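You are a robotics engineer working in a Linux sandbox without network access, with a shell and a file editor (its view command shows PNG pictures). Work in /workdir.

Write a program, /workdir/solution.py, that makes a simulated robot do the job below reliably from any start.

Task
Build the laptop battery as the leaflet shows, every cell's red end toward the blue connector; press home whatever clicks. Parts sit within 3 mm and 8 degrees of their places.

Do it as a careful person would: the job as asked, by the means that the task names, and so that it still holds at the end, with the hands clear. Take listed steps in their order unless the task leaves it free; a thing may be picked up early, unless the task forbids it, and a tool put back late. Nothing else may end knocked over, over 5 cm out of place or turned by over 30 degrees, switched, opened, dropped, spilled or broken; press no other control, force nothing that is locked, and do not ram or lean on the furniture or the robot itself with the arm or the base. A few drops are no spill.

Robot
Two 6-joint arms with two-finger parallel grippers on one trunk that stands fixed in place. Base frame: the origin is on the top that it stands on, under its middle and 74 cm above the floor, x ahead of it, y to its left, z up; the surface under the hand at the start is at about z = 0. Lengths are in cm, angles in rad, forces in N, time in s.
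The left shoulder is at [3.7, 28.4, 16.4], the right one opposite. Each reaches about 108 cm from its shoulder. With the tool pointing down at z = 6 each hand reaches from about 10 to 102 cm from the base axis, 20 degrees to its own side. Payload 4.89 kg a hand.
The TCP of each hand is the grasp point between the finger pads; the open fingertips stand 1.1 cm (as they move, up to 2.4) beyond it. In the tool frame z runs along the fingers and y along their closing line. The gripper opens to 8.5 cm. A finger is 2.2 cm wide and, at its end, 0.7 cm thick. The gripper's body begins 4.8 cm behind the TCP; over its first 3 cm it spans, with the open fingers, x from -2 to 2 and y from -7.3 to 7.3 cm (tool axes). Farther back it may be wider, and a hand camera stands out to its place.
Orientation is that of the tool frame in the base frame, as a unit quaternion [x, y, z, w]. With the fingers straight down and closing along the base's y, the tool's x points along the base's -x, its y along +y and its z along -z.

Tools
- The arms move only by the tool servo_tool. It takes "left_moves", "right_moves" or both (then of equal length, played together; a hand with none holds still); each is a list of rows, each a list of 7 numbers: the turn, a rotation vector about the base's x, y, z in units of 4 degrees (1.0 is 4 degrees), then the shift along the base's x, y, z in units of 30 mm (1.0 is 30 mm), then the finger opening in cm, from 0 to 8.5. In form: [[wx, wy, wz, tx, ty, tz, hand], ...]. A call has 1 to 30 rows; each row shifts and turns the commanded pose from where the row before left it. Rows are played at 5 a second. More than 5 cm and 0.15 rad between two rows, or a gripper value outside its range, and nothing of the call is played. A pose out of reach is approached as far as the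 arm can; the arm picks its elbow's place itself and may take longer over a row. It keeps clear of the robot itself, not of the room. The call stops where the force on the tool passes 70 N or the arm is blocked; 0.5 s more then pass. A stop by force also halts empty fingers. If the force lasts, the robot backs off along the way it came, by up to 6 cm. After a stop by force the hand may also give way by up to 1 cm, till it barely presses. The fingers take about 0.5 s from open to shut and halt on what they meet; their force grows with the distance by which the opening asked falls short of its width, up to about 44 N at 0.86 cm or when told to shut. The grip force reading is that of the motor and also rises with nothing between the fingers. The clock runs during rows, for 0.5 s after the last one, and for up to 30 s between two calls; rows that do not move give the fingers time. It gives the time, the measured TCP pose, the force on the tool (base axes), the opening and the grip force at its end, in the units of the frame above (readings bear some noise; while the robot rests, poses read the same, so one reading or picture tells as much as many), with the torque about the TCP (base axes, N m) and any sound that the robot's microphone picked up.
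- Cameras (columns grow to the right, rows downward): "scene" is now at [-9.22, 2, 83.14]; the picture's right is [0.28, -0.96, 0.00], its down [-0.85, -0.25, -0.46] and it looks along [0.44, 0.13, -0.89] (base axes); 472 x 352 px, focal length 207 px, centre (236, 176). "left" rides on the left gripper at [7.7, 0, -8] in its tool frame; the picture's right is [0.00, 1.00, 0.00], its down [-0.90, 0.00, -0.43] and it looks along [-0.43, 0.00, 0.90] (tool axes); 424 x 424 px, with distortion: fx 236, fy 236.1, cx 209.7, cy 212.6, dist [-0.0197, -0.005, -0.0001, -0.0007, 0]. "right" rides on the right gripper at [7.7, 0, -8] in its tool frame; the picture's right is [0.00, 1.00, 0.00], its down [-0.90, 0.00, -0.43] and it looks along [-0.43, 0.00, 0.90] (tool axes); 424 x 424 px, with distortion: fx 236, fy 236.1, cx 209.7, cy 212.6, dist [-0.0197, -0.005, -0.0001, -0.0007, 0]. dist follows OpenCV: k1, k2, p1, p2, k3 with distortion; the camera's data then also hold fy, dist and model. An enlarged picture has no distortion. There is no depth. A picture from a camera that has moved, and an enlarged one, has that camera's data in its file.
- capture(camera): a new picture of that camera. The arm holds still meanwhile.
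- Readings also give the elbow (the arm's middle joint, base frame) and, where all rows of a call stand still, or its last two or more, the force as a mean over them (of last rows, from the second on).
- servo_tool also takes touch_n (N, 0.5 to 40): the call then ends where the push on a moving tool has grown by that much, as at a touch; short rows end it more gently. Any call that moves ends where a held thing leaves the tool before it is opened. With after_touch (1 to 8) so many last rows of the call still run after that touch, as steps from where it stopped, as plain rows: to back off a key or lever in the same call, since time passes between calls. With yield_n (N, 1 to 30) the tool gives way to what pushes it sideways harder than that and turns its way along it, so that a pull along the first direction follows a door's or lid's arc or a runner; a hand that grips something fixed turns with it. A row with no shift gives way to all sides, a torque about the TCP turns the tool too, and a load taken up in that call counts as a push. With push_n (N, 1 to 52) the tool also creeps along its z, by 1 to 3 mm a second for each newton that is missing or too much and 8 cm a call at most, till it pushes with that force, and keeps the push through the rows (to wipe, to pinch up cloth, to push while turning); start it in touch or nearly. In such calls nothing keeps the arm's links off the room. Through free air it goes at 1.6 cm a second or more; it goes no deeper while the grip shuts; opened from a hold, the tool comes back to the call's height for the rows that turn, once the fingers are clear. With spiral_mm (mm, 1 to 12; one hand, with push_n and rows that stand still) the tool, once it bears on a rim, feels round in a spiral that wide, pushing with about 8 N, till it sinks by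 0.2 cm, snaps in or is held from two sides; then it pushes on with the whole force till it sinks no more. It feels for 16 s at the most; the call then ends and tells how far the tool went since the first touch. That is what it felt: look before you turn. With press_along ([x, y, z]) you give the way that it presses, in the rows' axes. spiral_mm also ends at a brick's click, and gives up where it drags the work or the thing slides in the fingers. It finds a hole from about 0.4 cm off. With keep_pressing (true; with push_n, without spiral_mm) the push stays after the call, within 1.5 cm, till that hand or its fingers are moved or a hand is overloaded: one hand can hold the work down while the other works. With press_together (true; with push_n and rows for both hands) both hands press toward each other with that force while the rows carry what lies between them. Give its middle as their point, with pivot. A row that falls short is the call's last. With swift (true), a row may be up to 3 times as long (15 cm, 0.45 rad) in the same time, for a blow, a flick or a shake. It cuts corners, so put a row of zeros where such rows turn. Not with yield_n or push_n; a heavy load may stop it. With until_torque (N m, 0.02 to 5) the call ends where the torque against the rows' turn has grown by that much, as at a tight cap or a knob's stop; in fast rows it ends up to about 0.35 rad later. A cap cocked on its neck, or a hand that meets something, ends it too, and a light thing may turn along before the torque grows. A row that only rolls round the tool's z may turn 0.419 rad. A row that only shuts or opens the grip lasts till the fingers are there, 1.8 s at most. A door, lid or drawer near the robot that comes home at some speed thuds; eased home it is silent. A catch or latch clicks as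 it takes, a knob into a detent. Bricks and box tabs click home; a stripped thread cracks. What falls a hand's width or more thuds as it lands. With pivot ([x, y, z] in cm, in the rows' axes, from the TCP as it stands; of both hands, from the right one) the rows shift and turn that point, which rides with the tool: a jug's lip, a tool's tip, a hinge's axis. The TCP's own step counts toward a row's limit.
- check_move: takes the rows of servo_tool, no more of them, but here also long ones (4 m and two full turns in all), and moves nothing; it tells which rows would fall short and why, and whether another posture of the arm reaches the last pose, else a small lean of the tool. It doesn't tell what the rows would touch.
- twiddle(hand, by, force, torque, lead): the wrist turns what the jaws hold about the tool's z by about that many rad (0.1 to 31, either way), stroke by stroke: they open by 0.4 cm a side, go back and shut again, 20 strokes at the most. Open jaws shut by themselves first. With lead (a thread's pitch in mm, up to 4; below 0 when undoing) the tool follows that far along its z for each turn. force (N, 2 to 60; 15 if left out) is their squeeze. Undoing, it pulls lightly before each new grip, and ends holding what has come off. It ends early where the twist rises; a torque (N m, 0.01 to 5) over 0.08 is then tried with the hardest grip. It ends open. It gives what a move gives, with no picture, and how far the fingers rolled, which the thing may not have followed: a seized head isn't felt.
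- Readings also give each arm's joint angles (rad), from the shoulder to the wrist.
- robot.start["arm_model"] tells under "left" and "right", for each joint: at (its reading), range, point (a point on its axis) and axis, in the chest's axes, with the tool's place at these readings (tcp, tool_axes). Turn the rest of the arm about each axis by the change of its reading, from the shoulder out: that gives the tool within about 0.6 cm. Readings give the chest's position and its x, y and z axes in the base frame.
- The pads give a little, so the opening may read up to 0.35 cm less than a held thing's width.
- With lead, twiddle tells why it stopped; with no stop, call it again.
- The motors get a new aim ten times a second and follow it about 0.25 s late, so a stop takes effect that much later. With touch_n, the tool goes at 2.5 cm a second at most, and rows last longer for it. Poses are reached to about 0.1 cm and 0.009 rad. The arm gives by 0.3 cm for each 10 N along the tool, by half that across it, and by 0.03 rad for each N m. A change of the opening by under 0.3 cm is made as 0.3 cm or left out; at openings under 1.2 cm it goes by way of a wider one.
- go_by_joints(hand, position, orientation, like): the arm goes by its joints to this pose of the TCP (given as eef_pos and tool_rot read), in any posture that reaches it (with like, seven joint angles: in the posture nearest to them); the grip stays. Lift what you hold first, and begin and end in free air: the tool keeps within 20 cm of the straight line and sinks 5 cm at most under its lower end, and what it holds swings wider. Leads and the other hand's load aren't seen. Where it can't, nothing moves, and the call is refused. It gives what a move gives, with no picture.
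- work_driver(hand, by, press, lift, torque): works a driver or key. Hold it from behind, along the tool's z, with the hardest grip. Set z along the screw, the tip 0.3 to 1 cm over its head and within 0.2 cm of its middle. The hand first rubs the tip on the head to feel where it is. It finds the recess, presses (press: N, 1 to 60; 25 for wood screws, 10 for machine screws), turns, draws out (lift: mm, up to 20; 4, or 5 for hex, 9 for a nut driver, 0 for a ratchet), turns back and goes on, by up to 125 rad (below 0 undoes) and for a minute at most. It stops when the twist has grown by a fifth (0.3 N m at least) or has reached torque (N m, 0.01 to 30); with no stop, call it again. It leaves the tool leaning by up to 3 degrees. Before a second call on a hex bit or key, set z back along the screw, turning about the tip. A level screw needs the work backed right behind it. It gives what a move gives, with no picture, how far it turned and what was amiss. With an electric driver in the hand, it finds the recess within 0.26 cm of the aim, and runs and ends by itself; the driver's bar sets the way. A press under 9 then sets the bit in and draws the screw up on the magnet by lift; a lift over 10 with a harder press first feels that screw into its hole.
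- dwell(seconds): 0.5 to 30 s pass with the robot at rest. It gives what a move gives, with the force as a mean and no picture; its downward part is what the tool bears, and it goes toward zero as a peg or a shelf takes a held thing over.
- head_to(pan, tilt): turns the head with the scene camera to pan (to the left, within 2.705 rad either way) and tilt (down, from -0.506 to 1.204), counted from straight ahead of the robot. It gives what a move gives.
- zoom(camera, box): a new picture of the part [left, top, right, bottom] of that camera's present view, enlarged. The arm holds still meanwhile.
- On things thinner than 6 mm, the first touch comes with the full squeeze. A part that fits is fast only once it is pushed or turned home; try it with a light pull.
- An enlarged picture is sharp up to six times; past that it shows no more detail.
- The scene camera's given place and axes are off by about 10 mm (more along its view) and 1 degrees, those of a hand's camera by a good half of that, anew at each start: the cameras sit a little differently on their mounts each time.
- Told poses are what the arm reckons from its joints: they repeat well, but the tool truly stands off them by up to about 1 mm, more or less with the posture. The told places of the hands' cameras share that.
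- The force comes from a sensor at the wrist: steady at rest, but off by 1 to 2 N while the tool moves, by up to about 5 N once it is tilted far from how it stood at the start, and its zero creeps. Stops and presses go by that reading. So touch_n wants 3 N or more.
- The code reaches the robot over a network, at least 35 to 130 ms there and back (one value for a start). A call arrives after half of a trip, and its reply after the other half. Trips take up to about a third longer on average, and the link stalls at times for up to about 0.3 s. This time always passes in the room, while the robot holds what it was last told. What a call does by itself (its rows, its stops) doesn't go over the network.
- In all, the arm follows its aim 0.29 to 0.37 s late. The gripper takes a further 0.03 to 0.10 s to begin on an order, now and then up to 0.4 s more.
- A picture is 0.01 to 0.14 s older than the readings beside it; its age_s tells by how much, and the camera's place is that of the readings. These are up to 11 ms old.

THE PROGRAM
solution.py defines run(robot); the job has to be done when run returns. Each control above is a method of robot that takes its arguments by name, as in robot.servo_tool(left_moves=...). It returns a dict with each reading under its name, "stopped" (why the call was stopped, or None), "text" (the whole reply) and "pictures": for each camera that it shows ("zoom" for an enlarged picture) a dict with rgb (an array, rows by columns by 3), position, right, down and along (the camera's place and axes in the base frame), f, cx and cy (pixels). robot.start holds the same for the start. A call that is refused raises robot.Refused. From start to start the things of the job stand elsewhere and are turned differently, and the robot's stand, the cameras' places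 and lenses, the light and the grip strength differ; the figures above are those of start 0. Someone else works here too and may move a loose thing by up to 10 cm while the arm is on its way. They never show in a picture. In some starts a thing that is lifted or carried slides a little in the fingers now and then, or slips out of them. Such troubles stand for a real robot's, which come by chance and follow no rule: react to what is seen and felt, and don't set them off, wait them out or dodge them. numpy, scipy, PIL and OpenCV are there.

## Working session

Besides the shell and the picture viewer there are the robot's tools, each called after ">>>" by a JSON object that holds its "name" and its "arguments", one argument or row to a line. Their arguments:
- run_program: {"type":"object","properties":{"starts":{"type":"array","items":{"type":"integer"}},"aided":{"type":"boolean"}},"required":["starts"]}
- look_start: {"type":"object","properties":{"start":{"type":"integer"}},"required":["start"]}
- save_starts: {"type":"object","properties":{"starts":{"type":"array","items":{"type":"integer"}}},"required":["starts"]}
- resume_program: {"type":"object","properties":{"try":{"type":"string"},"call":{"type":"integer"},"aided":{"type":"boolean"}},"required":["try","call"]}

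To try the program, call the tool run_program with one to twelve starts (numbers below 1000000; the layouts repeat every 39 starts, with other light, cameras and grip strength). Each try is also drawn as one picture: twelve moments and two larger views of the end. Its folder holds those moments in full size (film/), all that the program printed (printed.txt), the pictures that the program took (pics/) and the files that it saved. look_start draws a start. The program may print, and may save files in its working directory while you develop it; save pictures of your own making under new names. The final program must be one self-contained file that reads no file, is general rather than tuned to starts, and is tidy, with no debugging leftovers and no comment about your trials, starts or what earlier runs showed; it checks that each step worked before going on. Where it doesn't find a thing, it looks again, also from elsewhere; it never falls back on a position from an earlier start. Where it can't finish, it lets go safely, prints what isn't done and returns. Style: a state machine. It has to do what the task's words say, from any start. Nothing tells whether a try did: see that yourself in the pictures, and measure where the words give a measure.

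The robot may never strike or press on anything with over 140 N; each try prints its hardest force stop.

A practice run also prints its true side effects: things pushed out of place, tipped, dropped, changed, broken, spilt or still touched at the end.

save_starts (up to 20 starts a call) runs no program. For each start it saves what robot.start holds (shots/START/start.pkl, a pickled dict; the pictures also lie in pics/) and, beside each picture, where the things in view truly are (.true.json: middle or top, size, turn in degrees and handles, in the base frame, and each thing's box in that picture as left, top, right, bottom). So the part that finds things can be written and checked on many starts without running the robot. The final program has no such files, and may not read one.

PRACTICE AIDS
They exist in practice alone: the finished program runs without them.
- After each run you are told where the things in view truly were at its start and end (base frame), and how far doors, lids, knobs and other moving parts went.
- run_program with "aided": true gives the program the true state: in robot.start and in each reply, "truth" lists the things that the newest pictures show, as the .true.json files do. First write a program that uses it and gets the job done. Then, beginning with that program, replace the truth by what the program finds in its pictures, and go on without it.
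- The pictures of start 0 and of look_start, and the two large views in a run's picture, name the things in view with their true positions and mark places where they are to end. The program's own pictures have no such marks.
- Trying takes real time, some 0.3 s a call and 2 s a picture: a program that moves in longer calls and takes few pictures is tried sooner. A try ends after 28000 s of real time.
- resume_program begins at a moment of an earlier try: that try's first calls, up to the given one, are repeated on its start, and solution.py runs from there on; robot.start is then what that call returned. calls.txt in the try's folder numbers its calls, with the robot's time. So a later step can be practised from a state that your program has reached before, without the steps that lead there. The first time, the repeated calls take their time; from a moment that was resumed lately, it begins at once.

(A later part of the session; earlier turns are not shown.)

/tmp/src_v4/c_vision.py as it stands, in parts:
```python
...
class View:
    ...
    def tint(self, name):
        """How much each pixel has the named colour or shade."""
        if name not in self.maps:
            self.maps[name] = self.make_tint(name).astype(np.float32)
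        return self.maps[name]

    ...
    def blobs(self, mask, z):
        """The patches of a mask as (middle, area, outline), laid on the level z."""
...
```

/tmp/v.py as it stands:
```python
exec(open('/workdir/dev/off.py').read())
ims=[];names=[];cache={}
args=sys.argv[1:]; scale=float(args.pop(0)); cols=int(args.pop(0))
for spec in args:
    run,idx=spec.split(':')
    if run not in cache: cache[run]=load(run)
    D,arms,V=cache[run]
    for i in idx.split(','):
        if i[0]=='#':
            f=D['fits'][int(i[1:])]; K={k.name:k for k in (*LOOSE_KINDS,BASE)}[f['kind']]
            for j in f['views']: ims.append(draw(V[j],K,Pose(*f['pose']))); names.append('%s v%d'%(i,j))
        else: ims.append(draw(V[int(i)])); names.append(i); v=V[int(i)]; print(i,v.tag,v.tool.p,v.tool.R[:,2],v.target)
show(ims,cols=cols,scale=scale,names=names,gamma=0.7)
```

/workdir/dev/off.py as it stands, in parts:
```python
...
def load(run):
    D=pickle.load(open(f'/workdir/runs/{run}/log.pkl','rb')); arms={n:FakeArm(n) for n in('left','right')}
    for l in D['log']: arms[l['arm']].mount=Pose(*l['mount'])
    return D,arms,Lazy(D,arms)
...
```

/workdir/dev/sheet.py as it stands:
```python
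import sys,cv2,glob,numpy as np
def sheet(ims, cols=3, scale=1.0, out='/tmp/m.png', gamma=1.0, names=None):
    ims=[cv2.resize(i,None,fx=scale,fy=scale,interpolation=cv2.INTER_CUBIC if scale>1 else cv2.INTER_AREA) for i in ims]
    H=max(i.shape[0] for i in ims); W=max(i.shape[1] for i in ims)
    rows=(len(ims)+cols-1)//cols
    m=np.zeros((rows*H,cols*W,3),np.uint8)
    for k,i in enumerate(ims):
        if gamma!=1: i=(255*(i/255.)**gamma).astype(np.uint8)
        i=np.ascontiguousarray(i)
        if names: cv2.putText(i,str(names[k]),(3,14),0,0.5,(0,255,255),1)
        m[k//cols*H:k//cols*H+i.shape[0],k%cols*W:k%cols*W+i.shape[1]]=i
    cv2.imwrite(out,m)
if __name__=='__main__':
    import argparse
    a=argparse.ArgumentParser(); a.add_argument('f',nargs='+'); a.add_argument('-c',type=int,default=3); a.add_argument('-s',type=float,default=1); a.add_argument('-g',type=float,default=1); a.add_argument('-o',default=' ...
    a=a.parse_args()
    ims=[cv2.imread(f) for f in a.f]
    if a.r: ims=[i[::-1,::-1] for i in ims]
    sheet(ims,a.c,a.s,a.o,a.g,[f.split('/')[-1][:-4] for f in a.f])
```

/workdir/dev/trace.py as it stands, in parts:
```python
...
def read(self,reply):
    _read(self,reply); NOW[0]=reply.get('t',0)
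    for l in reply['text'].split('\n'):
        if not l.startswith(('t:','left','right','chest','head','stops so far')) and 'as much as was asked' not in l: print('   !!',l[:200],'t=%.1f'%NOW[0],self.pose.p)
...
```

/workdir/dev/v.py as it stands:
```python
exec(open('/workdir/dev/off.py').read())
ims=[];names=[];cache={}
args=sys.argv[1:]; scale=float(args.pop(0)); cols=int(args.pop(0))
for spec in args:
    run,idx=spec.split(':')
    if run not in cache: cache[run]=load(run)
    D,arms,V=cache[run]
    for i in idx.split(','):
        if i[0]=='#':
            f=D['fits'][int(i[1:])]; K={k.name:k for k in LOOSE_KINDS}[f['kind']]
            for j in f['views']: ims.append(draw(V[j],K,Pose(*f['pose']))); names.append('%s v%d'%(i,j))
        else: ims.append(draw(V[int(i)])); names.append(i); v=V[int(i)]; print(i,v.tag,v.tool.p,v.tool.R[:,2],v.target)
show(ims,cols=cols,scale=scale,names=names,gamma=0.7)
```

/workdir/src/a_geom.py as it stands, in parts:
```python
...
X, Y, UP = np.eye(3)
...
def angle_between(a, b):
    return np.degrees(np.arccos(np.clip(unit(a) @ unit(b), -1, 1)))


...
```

```bash
cd /workdir && for s in 41 44 47 50; do echo "== $s"; grep -v "^\[\|^   " runs/025_start$s/trace.txt | uniq -c | cut -c1-130; grep "upright\|FINAL.* 1[0-9][0-9]$" runs/025_start$s/trace.txt | cut -c1-120 | head -24; done
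```

```text
== 41
      1 DROP contact plate at [17.42 -5.71  5.03]
      1 insert: the part slipped out of the fingers
      1 pick: the fingers missed the contact plate
      7 pick: the fingers met something on the way to the thermal fuse
      1 The thermal fuse at (10.9, -1.6) cm from the shell's middle could not be put in.
      1 SKIPPED thermal fuse at (10.9, -1.6) cm from the shell's middle
      1 The connector is not where it was expected.
      1 DROP protection board at [-0.14 -6.    5.96]
      1 insert: the part slipped out of the fingers
      1 The protection board at (-0.9, 2.3) cm from the shell's middle could not be put in.
      1 SKIPPED protection board at (-0.9, 2.3) cm from the shell's middle
      1 FORCE INVERT
      4 set_aside: no room to put the cell clamp aside
      1 The cell clamp is not home.
      2 set_aside: no room to put the cell clamp aside
      1 The battery is built.
   upright v43 -6.0 scale 104 top way [-0.63 -0.78  0.  ] end [22.33 -7.76  1.22]
   upright v44 -8.5 scale 104 top way [-0.63 -0.78  0.  ] end [ 25.92 -10.64   1.22]
   upright v65 8.8 scale 105 top way [0.63 0.77 0.  ] end [ 25.94 -10.65   1.22]
   upright v66 6.9 scale 104 top way [0.63 0.77 0.  ] end [22.37 -7.74  1.22]
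   upright v183 -5.1 scale 104 top way [-1.    0.09  0.  ] end [25.52 11.5   1.33]
   upright v184 -4.5 scale 104 top way [-1.    0.09  0.  ] end [24.39 -0.45  1.33]
   upright v187 -8.1 scale 101 top way [-1.   0.1  0. ] end [25.52 11.53  1.35]
   upright v188 0.2 scale 101 top way [-1.   0.1  0. ] end [24.36 -0.42  1.35]
   upright v191 -2.4 scale 104 top way [-1.    0.09  0.  ] end [25.52 11.48  1.33]
   upright v192 -5.1 scale 104 top way [-1.    0.09  0.  ] end [24.38 -0.46  1.33]
   upright v195 -9.3 scale 101 top way [-1.   0.1  0. ] end [25.54 11.48  1.32]
   upright v196 -0.5 scale 101 top way [-1.   0.1  0. ] end [24.39 -0.47  1.32]
   upright v201 -7.4 scale 104 top way [-1.   0.1  0. ] end [25.5  11.47  1.34]
   upright v202 -5.7 scale 104 top way [-1.   0.1  0. ] end [24.36 -0.48  1.34]
   upright v205 -9.2 scale 101 top way [-1.   0.1  0. ] end [25.54 11.48  1.34]
   upright v206 -0.8 scale 101 top way [-1.   0.1  0. ] end [24.38 -0.46  1.34]
   upright v211 -2.3 scale 104 top way [-1.    0.09  0.  ] end [25.5  11.45  1.34]
   upright v212 -5.7 scale 104 top way [-1.    0.09  0.  ] end [24.36 -0.49  1.33]
   upright v215 -9.2 scale 101 top way [-1.   0.1  0. ] end [25.52 11.46  1.35]
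   upright v216 -0.7 scale 101 top way [-1.   0.1  0. ] end [24.38 -0.48  1.35]
   upright v221 -5.9 scale 104 top way [-1.   0.1  0. ] end [25.51 11.43  1.34]
   upright v222 -4.6 scale 104 top way [-1.   0.1  0. ] end [24.37 -0.51  1.34]
   upright v225 -9.3 scale 101 top way [-1.   0.1  0. ] end [25.52 11.45  1.34]
   upright v226 0.7 scale 101 top way [-1.   0.1  0. ] end [24.37 -0.49  1.34]
== 44
      1 DROP contact plate at [-6.29 -5.19  4.95]
      1 insert: the part slipped out of the fingers
      1 pick: the right arm was stopped: stopped in row 2 (right hand): the force on the tool passed its limit at 70 N (the readin
      2 The contact plate is not where it was expected.
      1 The contact plate at (-11.2, -0.2) cm from the shell's middle could not be put in.
      1 SKIPPED contact plate at (-11.2, -0.2) cm from the shell's middle
      1 The contact plate is not where it was expected.
      1 pick: the part slipped out of the fingers
      1 insert: the part slipped out of the fingers
      1 pick: the part slipped out of the fingers
      1 The thermal fuse is not where it was expected.
      1 DROP protection board at [-0.15 -6.01  5.97]
      1 insert: the part slipped out of the fingers
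      1 FORCE INVERT
      1 set_aside: no room to put the cell clamp aside
      1 insert: the part slipped out of the fingers
      4 set_aside: no room to put the cell clamp aside
      1 The cell clamp is not home.
      2 set_aside: no room to put the cell clamp aside
      1 The cell clamp at (7.9, -0.2) cm from the shell's middle could not be put in.
      1 SKIPPED cell clamp at (7.9, -0.2) cm from the shell's middle
      1 The battery is built.
   upright v37 16.9 scale 95 top way [0.6 0.8 0.1] end [31.65 16.06  2.18]
   upright v38 8.8 scale 95 top way [0.6 0.8 0.1] end [28.1  18.84  1.25]
   upright v286 -0.0 scale 95 top way [-0.86  0.51  0.05] end [24.91  6.03  2.07]
   upright v287 -0.2 scale 95 top way [-0.86  0.51  0.05] end [31.05 16.31  1.36]
   upright v291 3.7 scale 95 top way [-1.  0.  0.] end [45.31 -8.71  1.31]
   upright v292 1.5 scale 95 top way [-1.  0.  0.] end [ 45.27 -20.71   1.31]
   FINAL 15 cell clamp [ 0.05  0.05 -0.03] 0.0 180
== 47
      1 DROP contact plate at [15.48 -5.35  4.92]
      1 insert: the part slipped out of the fingers
      1 pick: the contact plate seems to have moved
      1 DROP contact plate at [13.43  5.3   4.95]
      1 insert: the part slipped out of the fingers
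      1 DROP protection board at [-0.08 -6.18  5.89]
      1 insert: the part slipped out of the fingers
      1 FORCE INVERT
      4 set_aside: no room to put the cell clamp aside
      1 The cell clamp is not home.
      2 set_aside: no room to put the cell clamp aside
      1 The battery is built.
   upright v49 5.1 scale 92 top way [-0.01 -0.81  0.58] end [27.25 -5.59  1.73]
   upright v50 1.9 scale 93 top way [-0.01 -0.81  0.58] end [31.85 -5.63  1.71]
   upright v71 -13.6 scale 95 top way [ 1.   -0.01  0.  ] end [ 42.76 -20.77   1.26]
   upright v72 -12.5 scale 95 top way [ 1.   -0.01  0.  ] end [ 42.8  -16.17   1.26]
   upright v82 4.7 scale 95 top way [-0.27 -0.96  0.12] end [37.84 -1.58  1.91]
   upright v83 -8.5 scale 96 top way [-0.27 -0.96  0.12] end [42.2  -2.89  1.25]
   upright v167 7.9 scale 90 top way [-0.95 -0.08  0.31] end [27.99 16.72  1.88]
   upright v168 2.6 scale 90 top way [-0.95 -0.08  0.31] end [28.85  4.76  1.44]
   upright v172 2.0 scale 95 top way [-1.    0.02  0.  ] end [ 45.32 -20.49   1.34]
   upright v173 2.1 scale 95 top way [-1.    0.02  0.  ] end [45.52 -8.49  1.34]
== 50
      3 The contact plate is not where it was expected.
      1 The contact plate at (-11.2, -0.2) cm from the shell's middle could not be put in.
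      1 SKIPPED contact plate at (-11.2, -0.2) cm from the shell's middle
      1 DROP contact plate at [-4.31 -5.16  5.07]
      1 insert: the part slipped out of the fingers
      1 DROP contact plate at [20.26 -5.79  5.03]
      1 insert: the part slipped out of the fingers
      1 pick: the fingers met something on the way to the contact plate
      2 The contact plate is not where it was expected.
      1 The contact plate at (2.5, -0.2) cm from the shell's middle could not be put in.
      1 SKIPPED contact plate at (2.5, -0.2) cm from the shell's middle
      6 The thermal fuse is not where it was expected.
      1 DROP protection board at [-0.05 -5.96  5.86]
      1 insert: the part slipped out of the fingers
      1 The cell clamp is not where it was expected.
      1 FORCE INVERT
      1 set_aside: no room to put the cell clamp aside
      1 The cell clamp is not where it was expected.
      3 set_aside: no room to put the cell clamp aside
      1 The cell clamp is not home.
      2 set_aside: no room to put the cell clamp aside
      1 The cell clamp at (7.9, -0.2) cm from the shell's middle could not be put in.
      1 SKIPPED cell clamp at (7.9, -0.2) cm from the shell's middle
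      1 The battery is built.
   upright v166 5.4 scale 97 top way [ 0.59 -0.8   0.07] end [23.32 12.39  1.23]
   upright v167 19.6 scale 97 top way [ 0.59 -0.8   0.07] end [26.91 15.11  2.17]
   upright v367 -7.7 scale 97 top way [-0.96  0.27  0.04] end [25.58 16.41  1.36]
   upright v368 -0.5 scale 98 top way [-0.96  0.27  0.04] end [22.34  4.88  2.14]
   upright v371 -5.3 scale 95 top way [-0.96  0.28  0.04] end [25.63 16.42  1.32]
   upright v372 -5.3 scale 95 top way [-0.96  0.28  0.04] end [22.35  4.91  2.18]
   upright v375 -8.2 scale 97 top way [-0.96  0.27  0.03] end [25.57 16.4   1.35]
   upright v376 -0.4 scale 97 top way [-0.96  0.27  0.03] end [22.33  4.88  2.13]
   upright v379 -5.5 scale 95 top way [-0.96  0.28  0.04] end [25.62 16.4   1.27]
   upright v380 -5.5 scale 95 top way [-0.96  0.28  0.04] end [22.36  4.88  2.1 ]
   upright v385 -6.8 scale 98 top way [-0.96  0.27  0.03] end [25.62 16.4   1.3 ]
   upright v386 -1.7 scale 98 top way [-0.96  0.27  0.03] end [22.37  4.88  2.07]
   upright v390 1.1 scale 97 top way [-1.    0.01  0.  ] end [ 37.7  -16.63   1.28]
   upright v391 2.1 scale 97 top way [-1.    0.01  0.  ] end [37.8  -4.63  1.28]
   FINAL 15 cell clamp [ 0.05 -0.05 -0.03] 0.0 180
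```

```bash
cd /workdir && sed -n 1,75p runs/025_start50/trace.txt | cut -c1-230
```

```text
[survey] t=0 call=0 
[calibrate] t=6 call=5 
   mount left [6, 6, 6, 6, 6, 6, 6] rms 0.011 [29.82 10.43  0.99] y-90.10
   mount right [6, 6, 6, 6, 6, 6, 6] rms 0.007 [29.73 10.61  0.94] y-90.15
[take_stock] t=54 call=56 
   take_in v19 {'plate': 3, 'cell': 6, ' fuse': 1, 'ector': 1, 'board': 1, 'clamp': 2, 'shell': 1}
   take_in v21 {'cell': 6, ' fuse': 1, 'ector': 1, 'board': 1, 'shell': 1}
   take_in v22 {'cell': 6}
   take_in v23 {'cell': 6}
   take_in v24 {'cell': 1}
   take_in v25 {}
   leaflet [47.47  3.71 -0.01] 43.0 clutter [array([ 31.14, -42.3 ,   1.99])] offset [ 0.09 -0.18  0.04]
   plate [23.3 -7.   1.8] 89; clamp [31.5 -7.5  2. ] -82; plate [ 23.3 -18.4   1.8] 89; plate [ 23.3 -14.6   1.8] 89; plate [ 23.3 -10.8   1.8] 90; clamp [ 31.5 -17.9   2. ] -85; clamp [ 31.5 -12.7   2. ] -100; shell [39.5 10.4  2
[examine] t=62 call=70 contact plate [-11.18  -0.25]
   shell v26 [29.82 10.42  0.99] y-90.03 d[ 0.01 -0.  ] [29.8, 10.5, 2.2]
   recognise act plate v[28, 29, 30] #14 sup 0.00 [23.26 -7.    1.79] y89.5 t0.0 R2[-0.  0.  1.] T[23.3, -7.0, 1.9] y-90 t0
The contact plate is not where it was expected.
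[search] t=89 call=89 contact plate [-11.18  -0.25]
   take_in v31 {'plate': 1}
   take_in v32 {'plate': 1}
   take_in v33 {'plate': 1, ' fuse': -2}
   take_in v34 {'plate': 1, ' fuse': -2}
   take_in v35 {'plate': 1, ' fuse': -2}
   take_in v36 {'plate': 1, ' fuse': -2}
   take_in v37 {'plate': 1, ' fuse': -2, 'shell': -1}
   take_in v38 {'plate': 1, ' fuse': -2, 'shell': -1}
   take_in v39 {'plate': 1, ' fuse': -2, 'shell': -1}
   take_in v40 {'plate': 1, ' fuse': -2, 'shell': -1}
   take_in v41 {'plate': 1, ' fuse': -2, 'shell': -1}
   take_in v42 {'plate': 1, ' fuse': -2, 'shell': -1}
   take_in v43 {'plate': 1, ' fuse': -2, 'shell': -1}
   take_in v44 {'plate': 1, ' fuse': -2, 'shell': -1}
   take_in v45 {'plate': 1, ' fuse': -2, 'shell': -1}
   take_in v46 {'plate': 1, ' fuse': -2, 'shell': -1}
   take_in v47 {'plate': 1, ' fuse': -2, 'shell': -1}
   take_in v48 {'plate': 1, ' fuse': -2, 'shell': -1}
   take_in v49 {'plate': 1, ' fuse': -2, 'shell': -1}
   take_in v50 {'plate': 1, ' fuse': -2, 'shell': -1}
   take_in v51 {'plate': 1, ' fuse': -2, 'shell': -1}
   take_in v52 {'plate': 1, ' fuse': -2, 'shell': -1}
   take_in v53 {'plate': 1, ' fuse': -2, 'shell': -1}
   take_in v54 {'plate': 1, ' fuse': -2, 'shell': -1}
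   take_in v55 {'plate': 1, ' fuse': -2, 'shell': -1}
   take_in v56 {'plate': 1, ' fuse': -2, 'shell': -1}
   take_in v57 {'plate': 1, ' fuse': -2, 'shell': -1}
   take_in v58 {'plate': 1, ' fuse': -2, 'shell': -1}
   take_in v59 {'plate': 1, ' fuse': -2, 'shell': -1}
   take_in v60 {'plate': 1, ' fuse': -2, 'shell': -1}
   take_in v61 {'plate': 1, ' fuse': -2, 'shell': -1}
   take_in v62 {'plate': 1, ' fuse': -2, 'shell': -1}
   take_in v63 {'plate': 1, ' fuse': -2, 'shell': -1}
   take_in v64 {'plate': 1, ' fuse': -2, 'shell': -1}
   take_in v65 {'plate': 1, ' fuse': -2, 'clamp': -1, 'shell': -1}
   take_in v66 {'plate': 1, ' fuse': -2, 'clamp': -1, 'shell': -1}
   take_in v67 {'plate': 1, ' fuse': -2, 'clamp': -1, 'shell': -1}
   take_in v68 {'plate': 1, ' fuse': -2, 'clamp': -1, 'shell': -1}
   take_in v69 {'plate': 1, ' fuse': -2, 'clamp': -1, 'shell': -1}
   take_in v70 {'plate': 1, ' fuse': -2, 'clamp': -1, 'shell': -1}
   take_in v71 {'plate': 1, ' fuse': -2, 'clamp': -1, 'shell': -1}
   take_in v72 {'plate': 1, ' fuse': -2, 'clamp': -1, 'shell': -1}
   take_in v73 {'plate': 1, ' fuse': -2, 'clamp': -1, 'shell': -1}
   take_in v74 {'plate': 1, ' fuse': -2, 'clamp': -1, 'shell': -1}
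   take_in v75 {'plate': 1, ' fuse': -2, 'clamp': -1, 'shell': -1}
   take_in v76 {'plate': 1, ' fuse': -2, 'clamp': -1, 'shell': -1}
   take_in v77 {'plate': 1, ' fuse': -2, 'clamp': -1, 'shell': -1}
   take_in v78 {'plate': 1, ' fuse': -2, 'clamp': -1, 'shell': -1}
   take_in v79 {'plate': 1, ' fuse': -2, 'clamp': -1, 'shell': -1}
   take_in v80 {'plate': 1, ' fuse': -2, 'clamp': -1, 'shell': -1}
   take_in v81 {'plate': 1, ' fuse': -2, 'clamp': -1, 'shell': -1}
   take_in v82 {'plate': 1, ' fuse': -2, 'clamp': -1, 'shell': -1}
   take_in v83 {'plate': 1, ' fuse': -2, 'clamp': -1, 'shell': -1}
   take_in v84 {'plate': 1, ' fuse': -2, 'clamp': -1, 'shell': -1}
   take_in v85 {'plate': 1, ' fuse': -2, 'clamp': -1, 'shell': -1}
   take_in v86 {'plate': 1, ' fuse': -2, 'clamp': -1, 'shell': -1}
   take_in v87 {'plate': 1, ' fuse': -2, 'clamp': -1, 'shell': -1}
```

```bash
cd /workdir && python3 dev/v.py 0.9 4 025_start50:28,29,30,33 && cat > /tmp/t1.py <<'EOF'
exec(open('/workdir/dev/off.py').read())
D,arms,V=load('025_start50')
for f in D['fits'][:16]:
    if 'support' in f and f['views'][0]>=28: print(f['kind'],f['views'],f['pose'][0],round(angle_between(f['pose'][1][:,2],UP)),round(f['support'],2))
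for i in (28,29,30):
    v=V[i]; print(i,[(m.round(1),round(a,2)) for m,a,_ in v.blobs(v.tint('gold')>0.3,1.8) if a>0.03], v.arm.white)
EOF
python3 /tmp/t1.py; grep "recognise\|^The" runs/025_start50/trace.txt | cut -c1-150 | head -60
```

```text
28 examine [29.03 -6.97 12.62] [ 0. -0. -1.] [23.26 -7.    1.79]
29 examine [26.53 -5.53  9.01] [ 0.05  0.03 -1.  ] [23.26 -7.    1.79]
30 examine [21.15 -4.04  8.94] [-0.03  0.04 -1.  ] [23.26 -7.    1.79]
33 search [20.11 -1.49 20.91] [ 0.07 -0.12 -0.99] [23.26 -7.    1.79]
cell [35] [28.07 27.45  2.24] 14 0.62
28 [] [1.04 1.   0.96]
29 [(array([24.3, -7.1,  1.8]), np.float64(0.14)), (array([ 24.3, -10.9,   1.8]), np.float64(0.36)), (array([22.1, -7.1,  1.8]), np.float64(0.07)), (array([ 22.1, -10.9,   1.8]), np.float64(0.33)), (array([ 22. , -14.6,   1.8]), np.float64(0.31))] [1.04 1.   0.96]
30 [(array([22.2, -7.1,  1.8]), np.float64(0.42)), (array([24.4, -7.1,  1.8]), np.float64(0.4)), (array([ 22.2, -10.9,   1.8]), np.float64(0.61)), (array([ 24.4, -10.9,   1.8]), np.float64(0.59)), (array([ 22.2, -14.7,   1.8]), np.float64(0.8)), (array([ 24.4, -14.7,   1.8]), np.float64(0.79))] [1.04 1.   0.96]
   recognise act plate v[28, 29, 30] #14 sup 0.00 [23.26 -7.    1.79] y89.5 t0.0 R2[-0.  0.  1.] T[23.3, -7.0, 1.9] y-90 t0
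The contact plate is not where it was expected.
   recognise act plate v[91, 92, 93] #59 sup 0.00 [23.24 -7.05  1.79] y90.0 t0.0 R2[-0.  0.  1.] T[23.3, -7.0, 1.9] y-90 t0
The contact plate is not where it was expected.
   recognise act plate v[154, 155, 156] #105 sup 0.00 [23.23 -7.03  1.79] y89.9 t0.0 R2[-0.  0.  1.] T[23.3, -7.0, 1.9] y-90 t0
The contact plate is not where it was expected.
The contact plate at (-11.2, -0.2) cm from the shell's middle could not be put in.
   recognise act plate v[157, 158, 159] #120 sup 0.75 [ 23.3  -10.88   1.9 ] y89.8 t0.0 R2[ 0. -0.  1.] T[23.3, -10.8, 1.9] y-90 t0
   recognise act plate v[163, 164, 165] #127 sup 0.85 [25.13 13.76  1.64] y-163.0 t85.8 R2[ 0.98 -0.2   0.07] T[25.1, 13.8, 1.6] y0 t82
   recognise act plate v[176, 177, 178] #151 sup 0.70 [ 23.29 -14.68   1.86] y89.8 t0.0 R2[0. 0. 1.] T[23.3, -14.6, 1.9] y-90 t0
   recognise act plate v[180, 181, 182] #165 sup 0.66 [23.53 -9.41  1.69] y46.6 t44.0 R2[0.7  0.   0.72] T[23.5, -9.4, 1.7] y-133 t46
   recognise act plate v[184, 185, 186] #166 sup 0.00 [ 23.25 -18.41   1.79] y89.8 t0.0 R2[-0.  0.  1.] T[23.3, -18.4, 1.9] y-90 t0
The contact plate is not where it was expected.
   recognise act plate v[247, 248, 249] #210 sup 0.00 [23.23 -7.07  1.79] y89.4 t0.0 R2[-0.  0.  1.] T[23.3, -7.0, 1.9] y-90 t0
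The contact plate is not where it was expected.
The contact plate at (2.5, -0.2) cm from the shell's middle could not be put in.
   recognise act plate v[251, 252, 253] #225 sup 0.65 [ 23.29 -18.48   1.92] y89.8 t0.0 R2[-0.  0.  1.] T[23.3, -18.4, 1.9] y-90 t0
   recognise cell v[261, 262] #251 sup 0.86 [28.18 27.36  1.94] y94.5 t0.0 R2[0. 0. 1.] T[28.1, 27.4, 1.9] y95 t14
   recognise cell v[267, 268] #258 sup 0.83 [40.42 28.36  1.89] y-163.7 t0.0 R2[0. 0. 1.] T[40.4, 28.4, 1.9] y-164 t0
   recognise cell v[273, 274] #267 sup 0.78 [17.44 33.6   1.93] y31.5 t0.0 R2[-0.  0.  1.] T[17.4, 33.6, 1.9] y31 t0
   recognise cell v[275, 276] #270 sup 0.83 [17.42 33.52  1.9 ] y31.4 t0.0 R2[-0. -0.  1.] T[17.4, 33.6, 1.9] y31 t0
   recognise cell v[281, 282] #277 sup 0.87 [33.67 40.89  1.89] y-83.8 t0.0 R2[ 0. -0.  1.] T[33.6, 40.9, 1.9] y-84 t41
   recognise cell v[287, 288] #284 sup 0.85 [42.73 38.28  1.94] y94.2 t0.0 R2[0. 0. 1.] T[42.7, 38.3, 1.9] y94 t0
   recognise cell v[293, 294] #293 sup 0.93 [17.77 41.81  1.91] y-114.1 t0.0 R2[0. 0. 1.] T[17.8, 41.8, 1.9] y-114 t0
   recognise cell v[295, 296] #296 sup 0.82 [17.85 41.74  1.9 ] y-114.3 t0.1 R2[ 0. -0.  1.] T[17.8, 41.8, 1.9] y-114 t0
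   recognise cell v[298, 299] #300 sup 0.85 [19.86 21.56  1.91] y90.0 t0.0 R2[-0. -0.  1.] T[19.8, 21.6, 1.9] y90 t0
   recognise rmal fuse v[319, 320, 321] #355 sup 0.10 [24.63 -6.51  1.68] y63.0 t20.9 R2[0.36 0.   0.93] T[39.9, -20.3, 1.4] y126 t90
The thermal fuse is not where it was expected.
   recognise rmal fuse v[322, 323, 324] #362 sup 0.22 [22.24 -8.32  2.9 ] y154.5 t37.5 R2[-0.6   0.07  0.79] T[39.9, -20.3, 1.4] y126 t90
The thermal fuse is not where it was expected.
   recognise rmal fuse v[325, 326, 327] #363 sup 0.00 [ 24.46 -15.04   1.34] y167.3 t0.0 R2[0. 0. 1.] T[39.9, -20.3, 1.4] y126 t90
The thermal fuse is not where it was expected.
   recognise rmal fuse v[328, 329, 330] #364 sup 0.00 [ 22.25 -15.05   1.34] y167.4 t0.0 R2[0. 0. 1.] T[39.9, -20.3, 1.4] y126 t90
The thermal fuse is not where it was expected.
   recognise rmal fuse v[331, 332, 333] #365 sup 0.00 [ 24.51 -18.91   1.34] y116.1 t0.0 R2[0. 0. 1.] T[39.9, -20.3, 1.4] y126 t90
The thermal fuse is not where it was expected.
   recognise rmal fuse v[334, 335, 336] #366 sup 0.00 [ 22.32 -18.91   1.34] y114.5 t0.0 R2[0. 0. 1.] T[39.9, -20.3, 1.4] y126 t90
The thermal fuse is not where it was expected.
   recognise rmal fuse v[337, 338, 339] #377 sup 0.91 [ 39.93 -20.4    1.34] y-53.9 t90.0 R2[-0. -1.  0.] T[39.9, -20.3, 1.4] y126 t90
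   recognise rmal fuse v[341, 342, 343] #390 sup 0.88 [ 40.03 -14.57   1.7 ] y-91.1 t0.0 R2[0. 0. 1.] T[40.0, -14.5, 1.7] y90 t0
   recognise connector v[348, 349, 350] #404 sup 0.92 [41.13 -9.1   1.59] y58.1 t90.0 R2[-1.  0.  0.] T[41.1, -9.0, 1.6] y-48 t90
   recognise connector v[352, 353, 354] #418 sup 0.89 [ 39.98 -14.56   2.12] y-0.8 t0.0 R2[ 0. -0.  1.] T[40.0, -14.5, 2.1] y180 t0
   recognise ion board v[360, 361] #442 sup 0.77 [21.87 10.38  1.93] y90.0 t0.0 R2[ 0. -0.  1.] T[21.8, 10.5, 2.0] y-90 t0
   recognise ion board v[365, 366] #451 sup 0.95 [23.95 10.64  1.6 ] y74.3 t88.0 R2[-0.06 -1.    0.04] T[23.9, 10.7, 1.6] y-106 t90
   recognise ion board v[369, 370] #460 sup 0.86 [23.98 10.66  1.6 ] y74.1 t87.5 R2[-0.07 -1.    0.04] T[23.9, 10.7, 1.6] y-106 t90
   recognise ion board v[373, 374] #469 sup 0.95 [23.94 10.63  1.59] y74.3 t88.1 R2[-0.07 -1.    0.03] T[23.9, 10.7, 1.6] y-106 t90
   recognise ion board v[377, 378] #478 sup 0.86 [23.98 10.63  1.54] y74.2 t87.5 R2[-0.07 -1.    0.04] T[23.9, 10.7, 1.6] y-106 t90
   recognise ell clamp v[381, 382] #481 sup 0.23 [24.2   9.78  3.78] y-40.1 t35.3 R2[-0.04 -0.58  0.82] T[31.5, -7.5, 2.0] y-82 t0
The cell clamp is not where it was expected.
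   recognise ion board v[383, 384] #488 sup 0.95 [23.99 10.63  1.53] y74.3 t88.5 R2[-0.06 -1.    0.03] T[23.9, 10.7, 1.6] y-106 t90
   recognise ion board v[388, 389] #504 sup 0.88 [ 37.75 -10.63   1.13] y-90.5 t90.0 R2[-0.  1.  0.] T[37.7, -10.5, 1.2] y90 t90
   recognise ell clamp v[398, 399] #525 sup 0.83 [31.51 -7.58  1.98] y97.8 t0.0 R2[-0.  0.  1.] T[31.5, -7.5, 2.0] y-82 t0
   recognise ell clamp v[401, 402] #528 sup 0.03 [43.68 26.07  1.99] y-11.0 t0.0 R2[-0.  0.  1.] T[31.5, -7.6, 2.0] y-82 t0
The cell clamp is not where it was expected.
   recognise ell clamp v[403, 404] #540 sup 0.95 [ 31.52 -12.77   1.97] y-100.2 t0.0 R2[-0. -0.  1.] T[31.5, -12.7, 2.0] y-100 t0
   recognise ell clamp v[409, 410] #556 sup 0.92 [ 31.51 -17.98   1.98] y-86.1 t0.0 R2[-0. -0.  1.] T[31.5, -17.9, 2.0] y-86 t0
   recognise ell clamp v[415, 416] #572 sup 0.87 [31.5  -7.63  1.98] y97.9 t0.0 R2[-0.  0.  1.] T[31.5, -7.5, 2.0] y-82 t0
   recognise ell clamp v[418, 419] #585 sup 0.94 [31.46 -7.66  1.96] y98.4 t0.0 R2[0. 0. 1.] T[31.4, -7.6, 2.0] y-82 t0
   recognise ell clamp v[421, 422] #598 sup 0.93 [31.47 -7.65  1.96] y97.0 t0.0 R2[-0.  0.  1.] T[31.5, -7.6, 2.0] y-83 t0
   recognise ell clamp v[424, 425] #611 sup 0.93 [31.45 -7.64  1.97] y96.7 t0.0 R2[-0.  0.  1.] T[31.4, -7.6, 2.0] y-83 t0
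```

View /tmp/m.png

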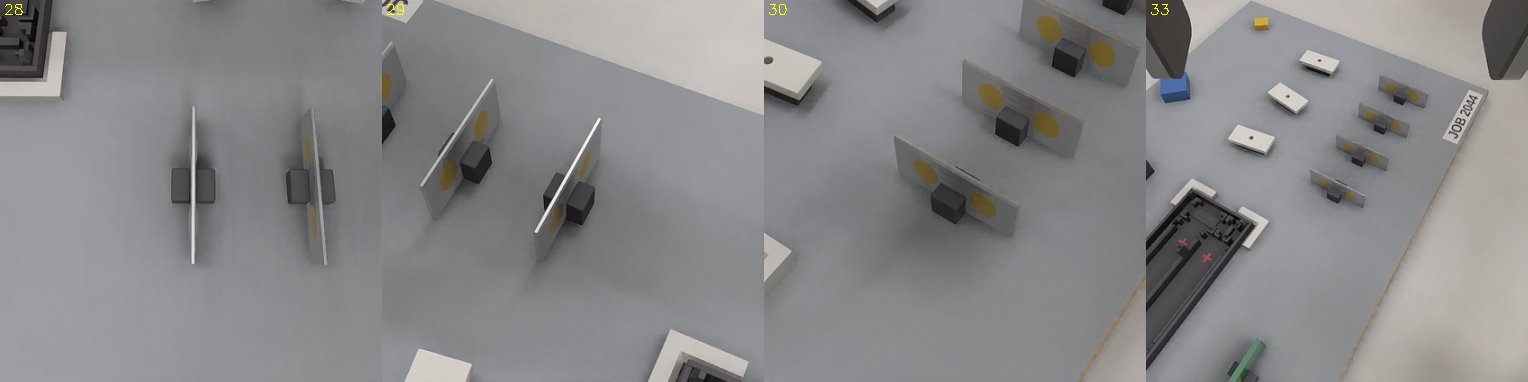

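```bash
cd /workdir && grep -n -A42 "^DROP contact" runs/025_start44/trace.txt | grep -v "take_in\|   #" | cut -c1-210 | head -50; grep "recognise.*plate\|^The" runs/025_start44/trace.txt | cut -c1-150 | head -20; echo; grep -n -B14 -A8 "fingers met something" runs/025_start41/trace.txt | head -40 | cut -c1-200
```

```text
22:DROP contact plate at [-6.29 -5.19  4.95]
23-insert: the part slipped out of the fingers
24-[recover] t=110 call=103 
25-   feel (20,) free left [ 0.12 -0.04 -0.06] F [ 0.5  0.4 -0.1] w 0.61 
26-[examine] t=114 call=106 contact plate [-11.18  -0.25]
27-   shell v32 [34.8  10.4   1.03] y-90.05 d[ 0.01 -0.01] [34.8, 10.5, 2.2]
28-   recognise act plate v[34, 35, 36] #36 sup 0.83 [29.89 17.45  1.66] y168.1 t84.4 R2[0.97 0.2  0.1 ] T[29.9, 17.6, 1.6] y180 t82
29-   upright v37 16.9 scale 95 top way [0.6 0.8 0.1] end [31.65 16.06  2.18]
30-   upright v38 8.8 scale 95 top way [0.6 0.8 0.1] end [28.1  18.84  1.25]
31-   plan right pass cost 3.4 open 2.89 roll 86 z[ 0. -0. -1.] 1.3s
32-[pick] t=134 call=128 
34-   !! stopped in row 2 (right hand): the force on the tool passed its limit at 70 N (the readings are from after the stop); the commanded pose is now the measured one t=148.1 [29.58 17.8   4.78]
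35-   take w 0.15 (1.89) F [-0.4  0.7  6.3]
36-pick: the right arm was stopped: stopped in row 2 (right hand): the force on the tool passed its limit at 70 N (the readings are from after the stop); the commanded pose is now the measured one
37-[recover] t=148 call=135 
38-   feel (20,) free left [ 0.01 -0.   -0.05] F [-0.1  0.5 -0.3] w 0.8 
39-[examine] t=152 call=137 contact plate [-11.18  -0.25]
40-   recognise act plate v[40, 41, 42] #39 sup 0.00 [ 28.27 -10.85   1.83] y90.0 t0.0 R2[-0.  0.  1.] T[28.3, -10.8, 1.9] y-90 t0
41-The contact plate is not where it was expected.
42-[search] t=172 call=147 contact plate [-11.18  -0.25]
   recognise act plate v[28, 29, 30] #29 sup 0.72 [28.3  -7.1   1.95] y89.9 t0.0 R2[0. 0. 1.] T[28.3, -7.0, 1.9] y-90 t0
   recognise act plate v[34, 35, 36] #36 sup 0.83 [29.89 17.45  1.66] y168.1 t84.4 R2[0.97 0.2  0.1 ] T[29.9, 17.6, 1.6] y180 t82
   recognise act plate v[40, 41, 42] #39 sup 0.00 [ 28.27 -10.85   1.83] y90.0 t0.0 R2[-0.  0.  1.] T[28.3, -10.8, 1.9] y-90 t0
The contact plate is not where it was expected.
   recognise act plate v[103, 104, 105] #92 sup 0.00 [ 28.26 -10.91   1.83] y89.7 t0.0 R2[-0.  0.  1.] T[28.3, -10.8, 1.9] y-90 t0
The contact plate is not where it was expected.
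The contact plate at (-11.2, -0.2) cm from the shell's middle could not be put in.
   recognise act plate v[165, 166, 167] #160 sup 0.68 [ 28.31 -14.71   1.96] y89.9 t0.0 R2[ 0. -0.  1.] T[28.3, -14.6, 1.9] y-90 t0
   recognise act plate v[173, 174, 175] #180 sup 0.63 [ 28.32 -18.52   1.94] y89.9 t0.0 R2[-0.  0.  1.] T[28.3, -18.4, 1.9] y-90 t0
   recognise act plate v[181, 182, 183] #185 sup 0.00 [29.85 17.46  1.66] y168.4 t84.4 R2[0.97 0.2  0.1 ] T[30.0, 17.6, 1.9] y-126 t0
The contact plate is not where it was expected.
   recognise act plate v[186, 187, 188] #208 sup 0.83 [29.99 17.51  1.93] y-126.4 t0.0 R2[0. 0. 1.] T[30.0, 17.6, 1.9] y-126 t0
The thermal fuse is not where it was expected.
The cell clamp is not home.
The cell clamp at (7.9, -0.2) cm from the shell's middle could not be put in.
The battery is built.

244-   recognise rmal fuse v[127, 128, 129] #236 sup 0.88 [ 45.05 -27.44   0.71] y96.6 t180.0 R2[ 0.  0. -1.] T[45.0, -27.5, 0.7] y96 t180
245-   plan right roll cost 3.0 open 2.10 roll 2 z[-0.57 -0.07 -0.82] 0.9s
246-[pick] t=890 call=716 
247-   #237 rmal fuse v[130] sup 1.00 [ 45.03 -27.41   0.71] y96.2 t180.0 d[-0.02  0.03 -0.  ] w[-0.  -0.  -0.4] T[45.0, -27.5, 0.7] y96 t180
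248-   take w 1.19 (1.20) F [-0.7  2.6  0.4]
249-[set_aside] t=902 call=723 
250-   feel (4,) touch left [ 0.05 -0.02  1.51] F [2.2 0.1 2. ] w 1.19 
251-[examine] t=914 call=730 thermal fuse [10.88 -1.59]
252-   recognise rmal fuse v[131, 132, 133] #245 sup 0.89 [ 41.34 -23.35   1.7 ] y145.8 t88.9 R2[0.75 0.66 0.02] T[41.3, -23.4, 1.7] y144 t90
253-   plan right move cost 10.0 open 2.30 roll -43 z[ 0.01  0.02 -1.  ] 0.8s
254-[pick] t=925 call=740 
255-   #246 rmal fuse v[134] sup 0.94 [ 41.35 -23.37   1.7 ] y145.1 t88.9 d[ 0.01 -0.03 -0.  ] w[-0.   0.  -0.7] T[41.3, -23.4, 1.7] y144 t90
256-   feel (5,) touch left [-0.01 -0.03  0.91] F [-0.1 -0.4  0.8] w 2.32 
257-   take w 2.32 (1.40) F [-0.1 -0.4  0.8]
258:pick: the fingers met something on the way to the thermal fuse
259-[recover] t=932 call=744 
260-   feel (20,) free left [-0.04  0.03  0.04] F [ 0.7  0.4 -0.1] w 2.92 
261-[examine] t=936 call=746 thermal fuse [10.88 -1.59]
262-   recognise rmal fuse v[135, 136, 137] #253 sup 0.82 [ 41.32 -23.36   1.73] y-33.4 t88.0 R2[-0.77 -0.64  0.04] T[41.3, -23.4, 1.7] y144 t90
263-   plan right move cost 10.6 open 2.30 roll -42 z[ 0.02  0.03 -1.  ] 0.8s
264-[pick] t=943 call=756 
265-   #254 rmal fuse v[138] sup 0.94 [ 41.36 -23.37   1.73] y-34.2 t88.0 d[ 0.04 -0.    0.  ] w[-0.  -0.  -0.9] T[41.3, -23.4, 1.7] y144 t90
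266-   feel (5,) touch left [-0.01  0.05  0.88] F [ 0.3 -0.1  0.3] w 2.32 
267-   take w 2.32 (1.40) F [ 0.3 -0.1  0.3]
268:pick: the fingers met something on the way to the thermal fuse
269-[recover] t=951 call=760 
270-   feel (20,) free left [-0.    0.09  0.04] F [ 0.3  0.1 -0.7] w 2.92 
271-[examine] t=954 call=762 thermal fuse [10.88 -1.59]
272-   recognise rmal fuse v[139, 140, 141] #262 sup 0.88 [ 41.33 -23.34   1.72] y-35.8 t88.9 R2[-0.73 -0.68  0.02] T[41.3, -23.4, 1.7] y143 t90
273-   plan right move cost 10.6 open 2.30 roll -45 z[ 0.01  0.02 -1.  ] 0.7s
274-[pick] t=963 call=772 
275-   #263 rmal fuse v[142] sup 0.89 [ 41.32 -23.35   1.71] y-35.8 t88.9 d[-0.   -0.01 -0.  ] w[ 0.  0. -0.] T[41.3, -23.4, 1.7] y143 t90
276-   feel (5,) touch left [-0.05  0.    0.87] F [0.3 0.2 0.4] w 2.32 
277-   take w 2.32 (1.40) F [0.3 0.2 0.4]
278:pick: the fingers met something on the way to the thermal fuse
279-[recover] t=970 call=776 
280-   feel (20,) free left [0.02 0.03 0.02] F [ 0.6  0.  -0.7] w 2.92 
281-[examine] t=973 call=778 thermal fuse [10.88 -1.59]
282-   recognise rmal fuse v[143, 144, 145] #270 sup 0.90 [ 41.33 -23.34   1.69] y-36.7 t89.6 R2[-0.72 -0.69  0.01] T[41.3, -23.4, 1.7] y142 t90
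283-   plan right move cost 10.0 open 2.30 roll 134 z[ 0.    0.01 -1.  ] 0.8s
```

```bash
cd /workdir && python3 dev/v.py 0.8 5 025_start41:127,128,131,133,134 025_start44:37,38,39,41,42 >/dev/null; sed -n 22,36p runs/025_start44/trace.txt | grep "#3"; sed -n 128,136p runs/025_start44/calls.txt | cut -c1-260
```

```text
   recognise act plate v[34, 35, 36] #36 sup 0.83 [29.89 17.45  1.66] y168.1 t84.4 R2[0.97 0.2  0.1 ] T[29.9, 17.6, 1.6] y180 t82
   #39 act plate v[39] sup 0.83 [29.85 17.46  1.66] y168.4 t84.4 d[-0.04  0.01  0.  ] w[-0.  -0.   0.4] T[29.9, 17.6, 1.6] y180 t82
128 134.6 s check_move
129 139.7 s servo_tool
130 140.8 s servo_tool
131 141.9 s servo_tool
132 142.0 s zoom
133 143.3 s servo_tool
134 145.8 s servo_tool
135 148.1 s servo_tool
136 149.6 s servo_tool
```

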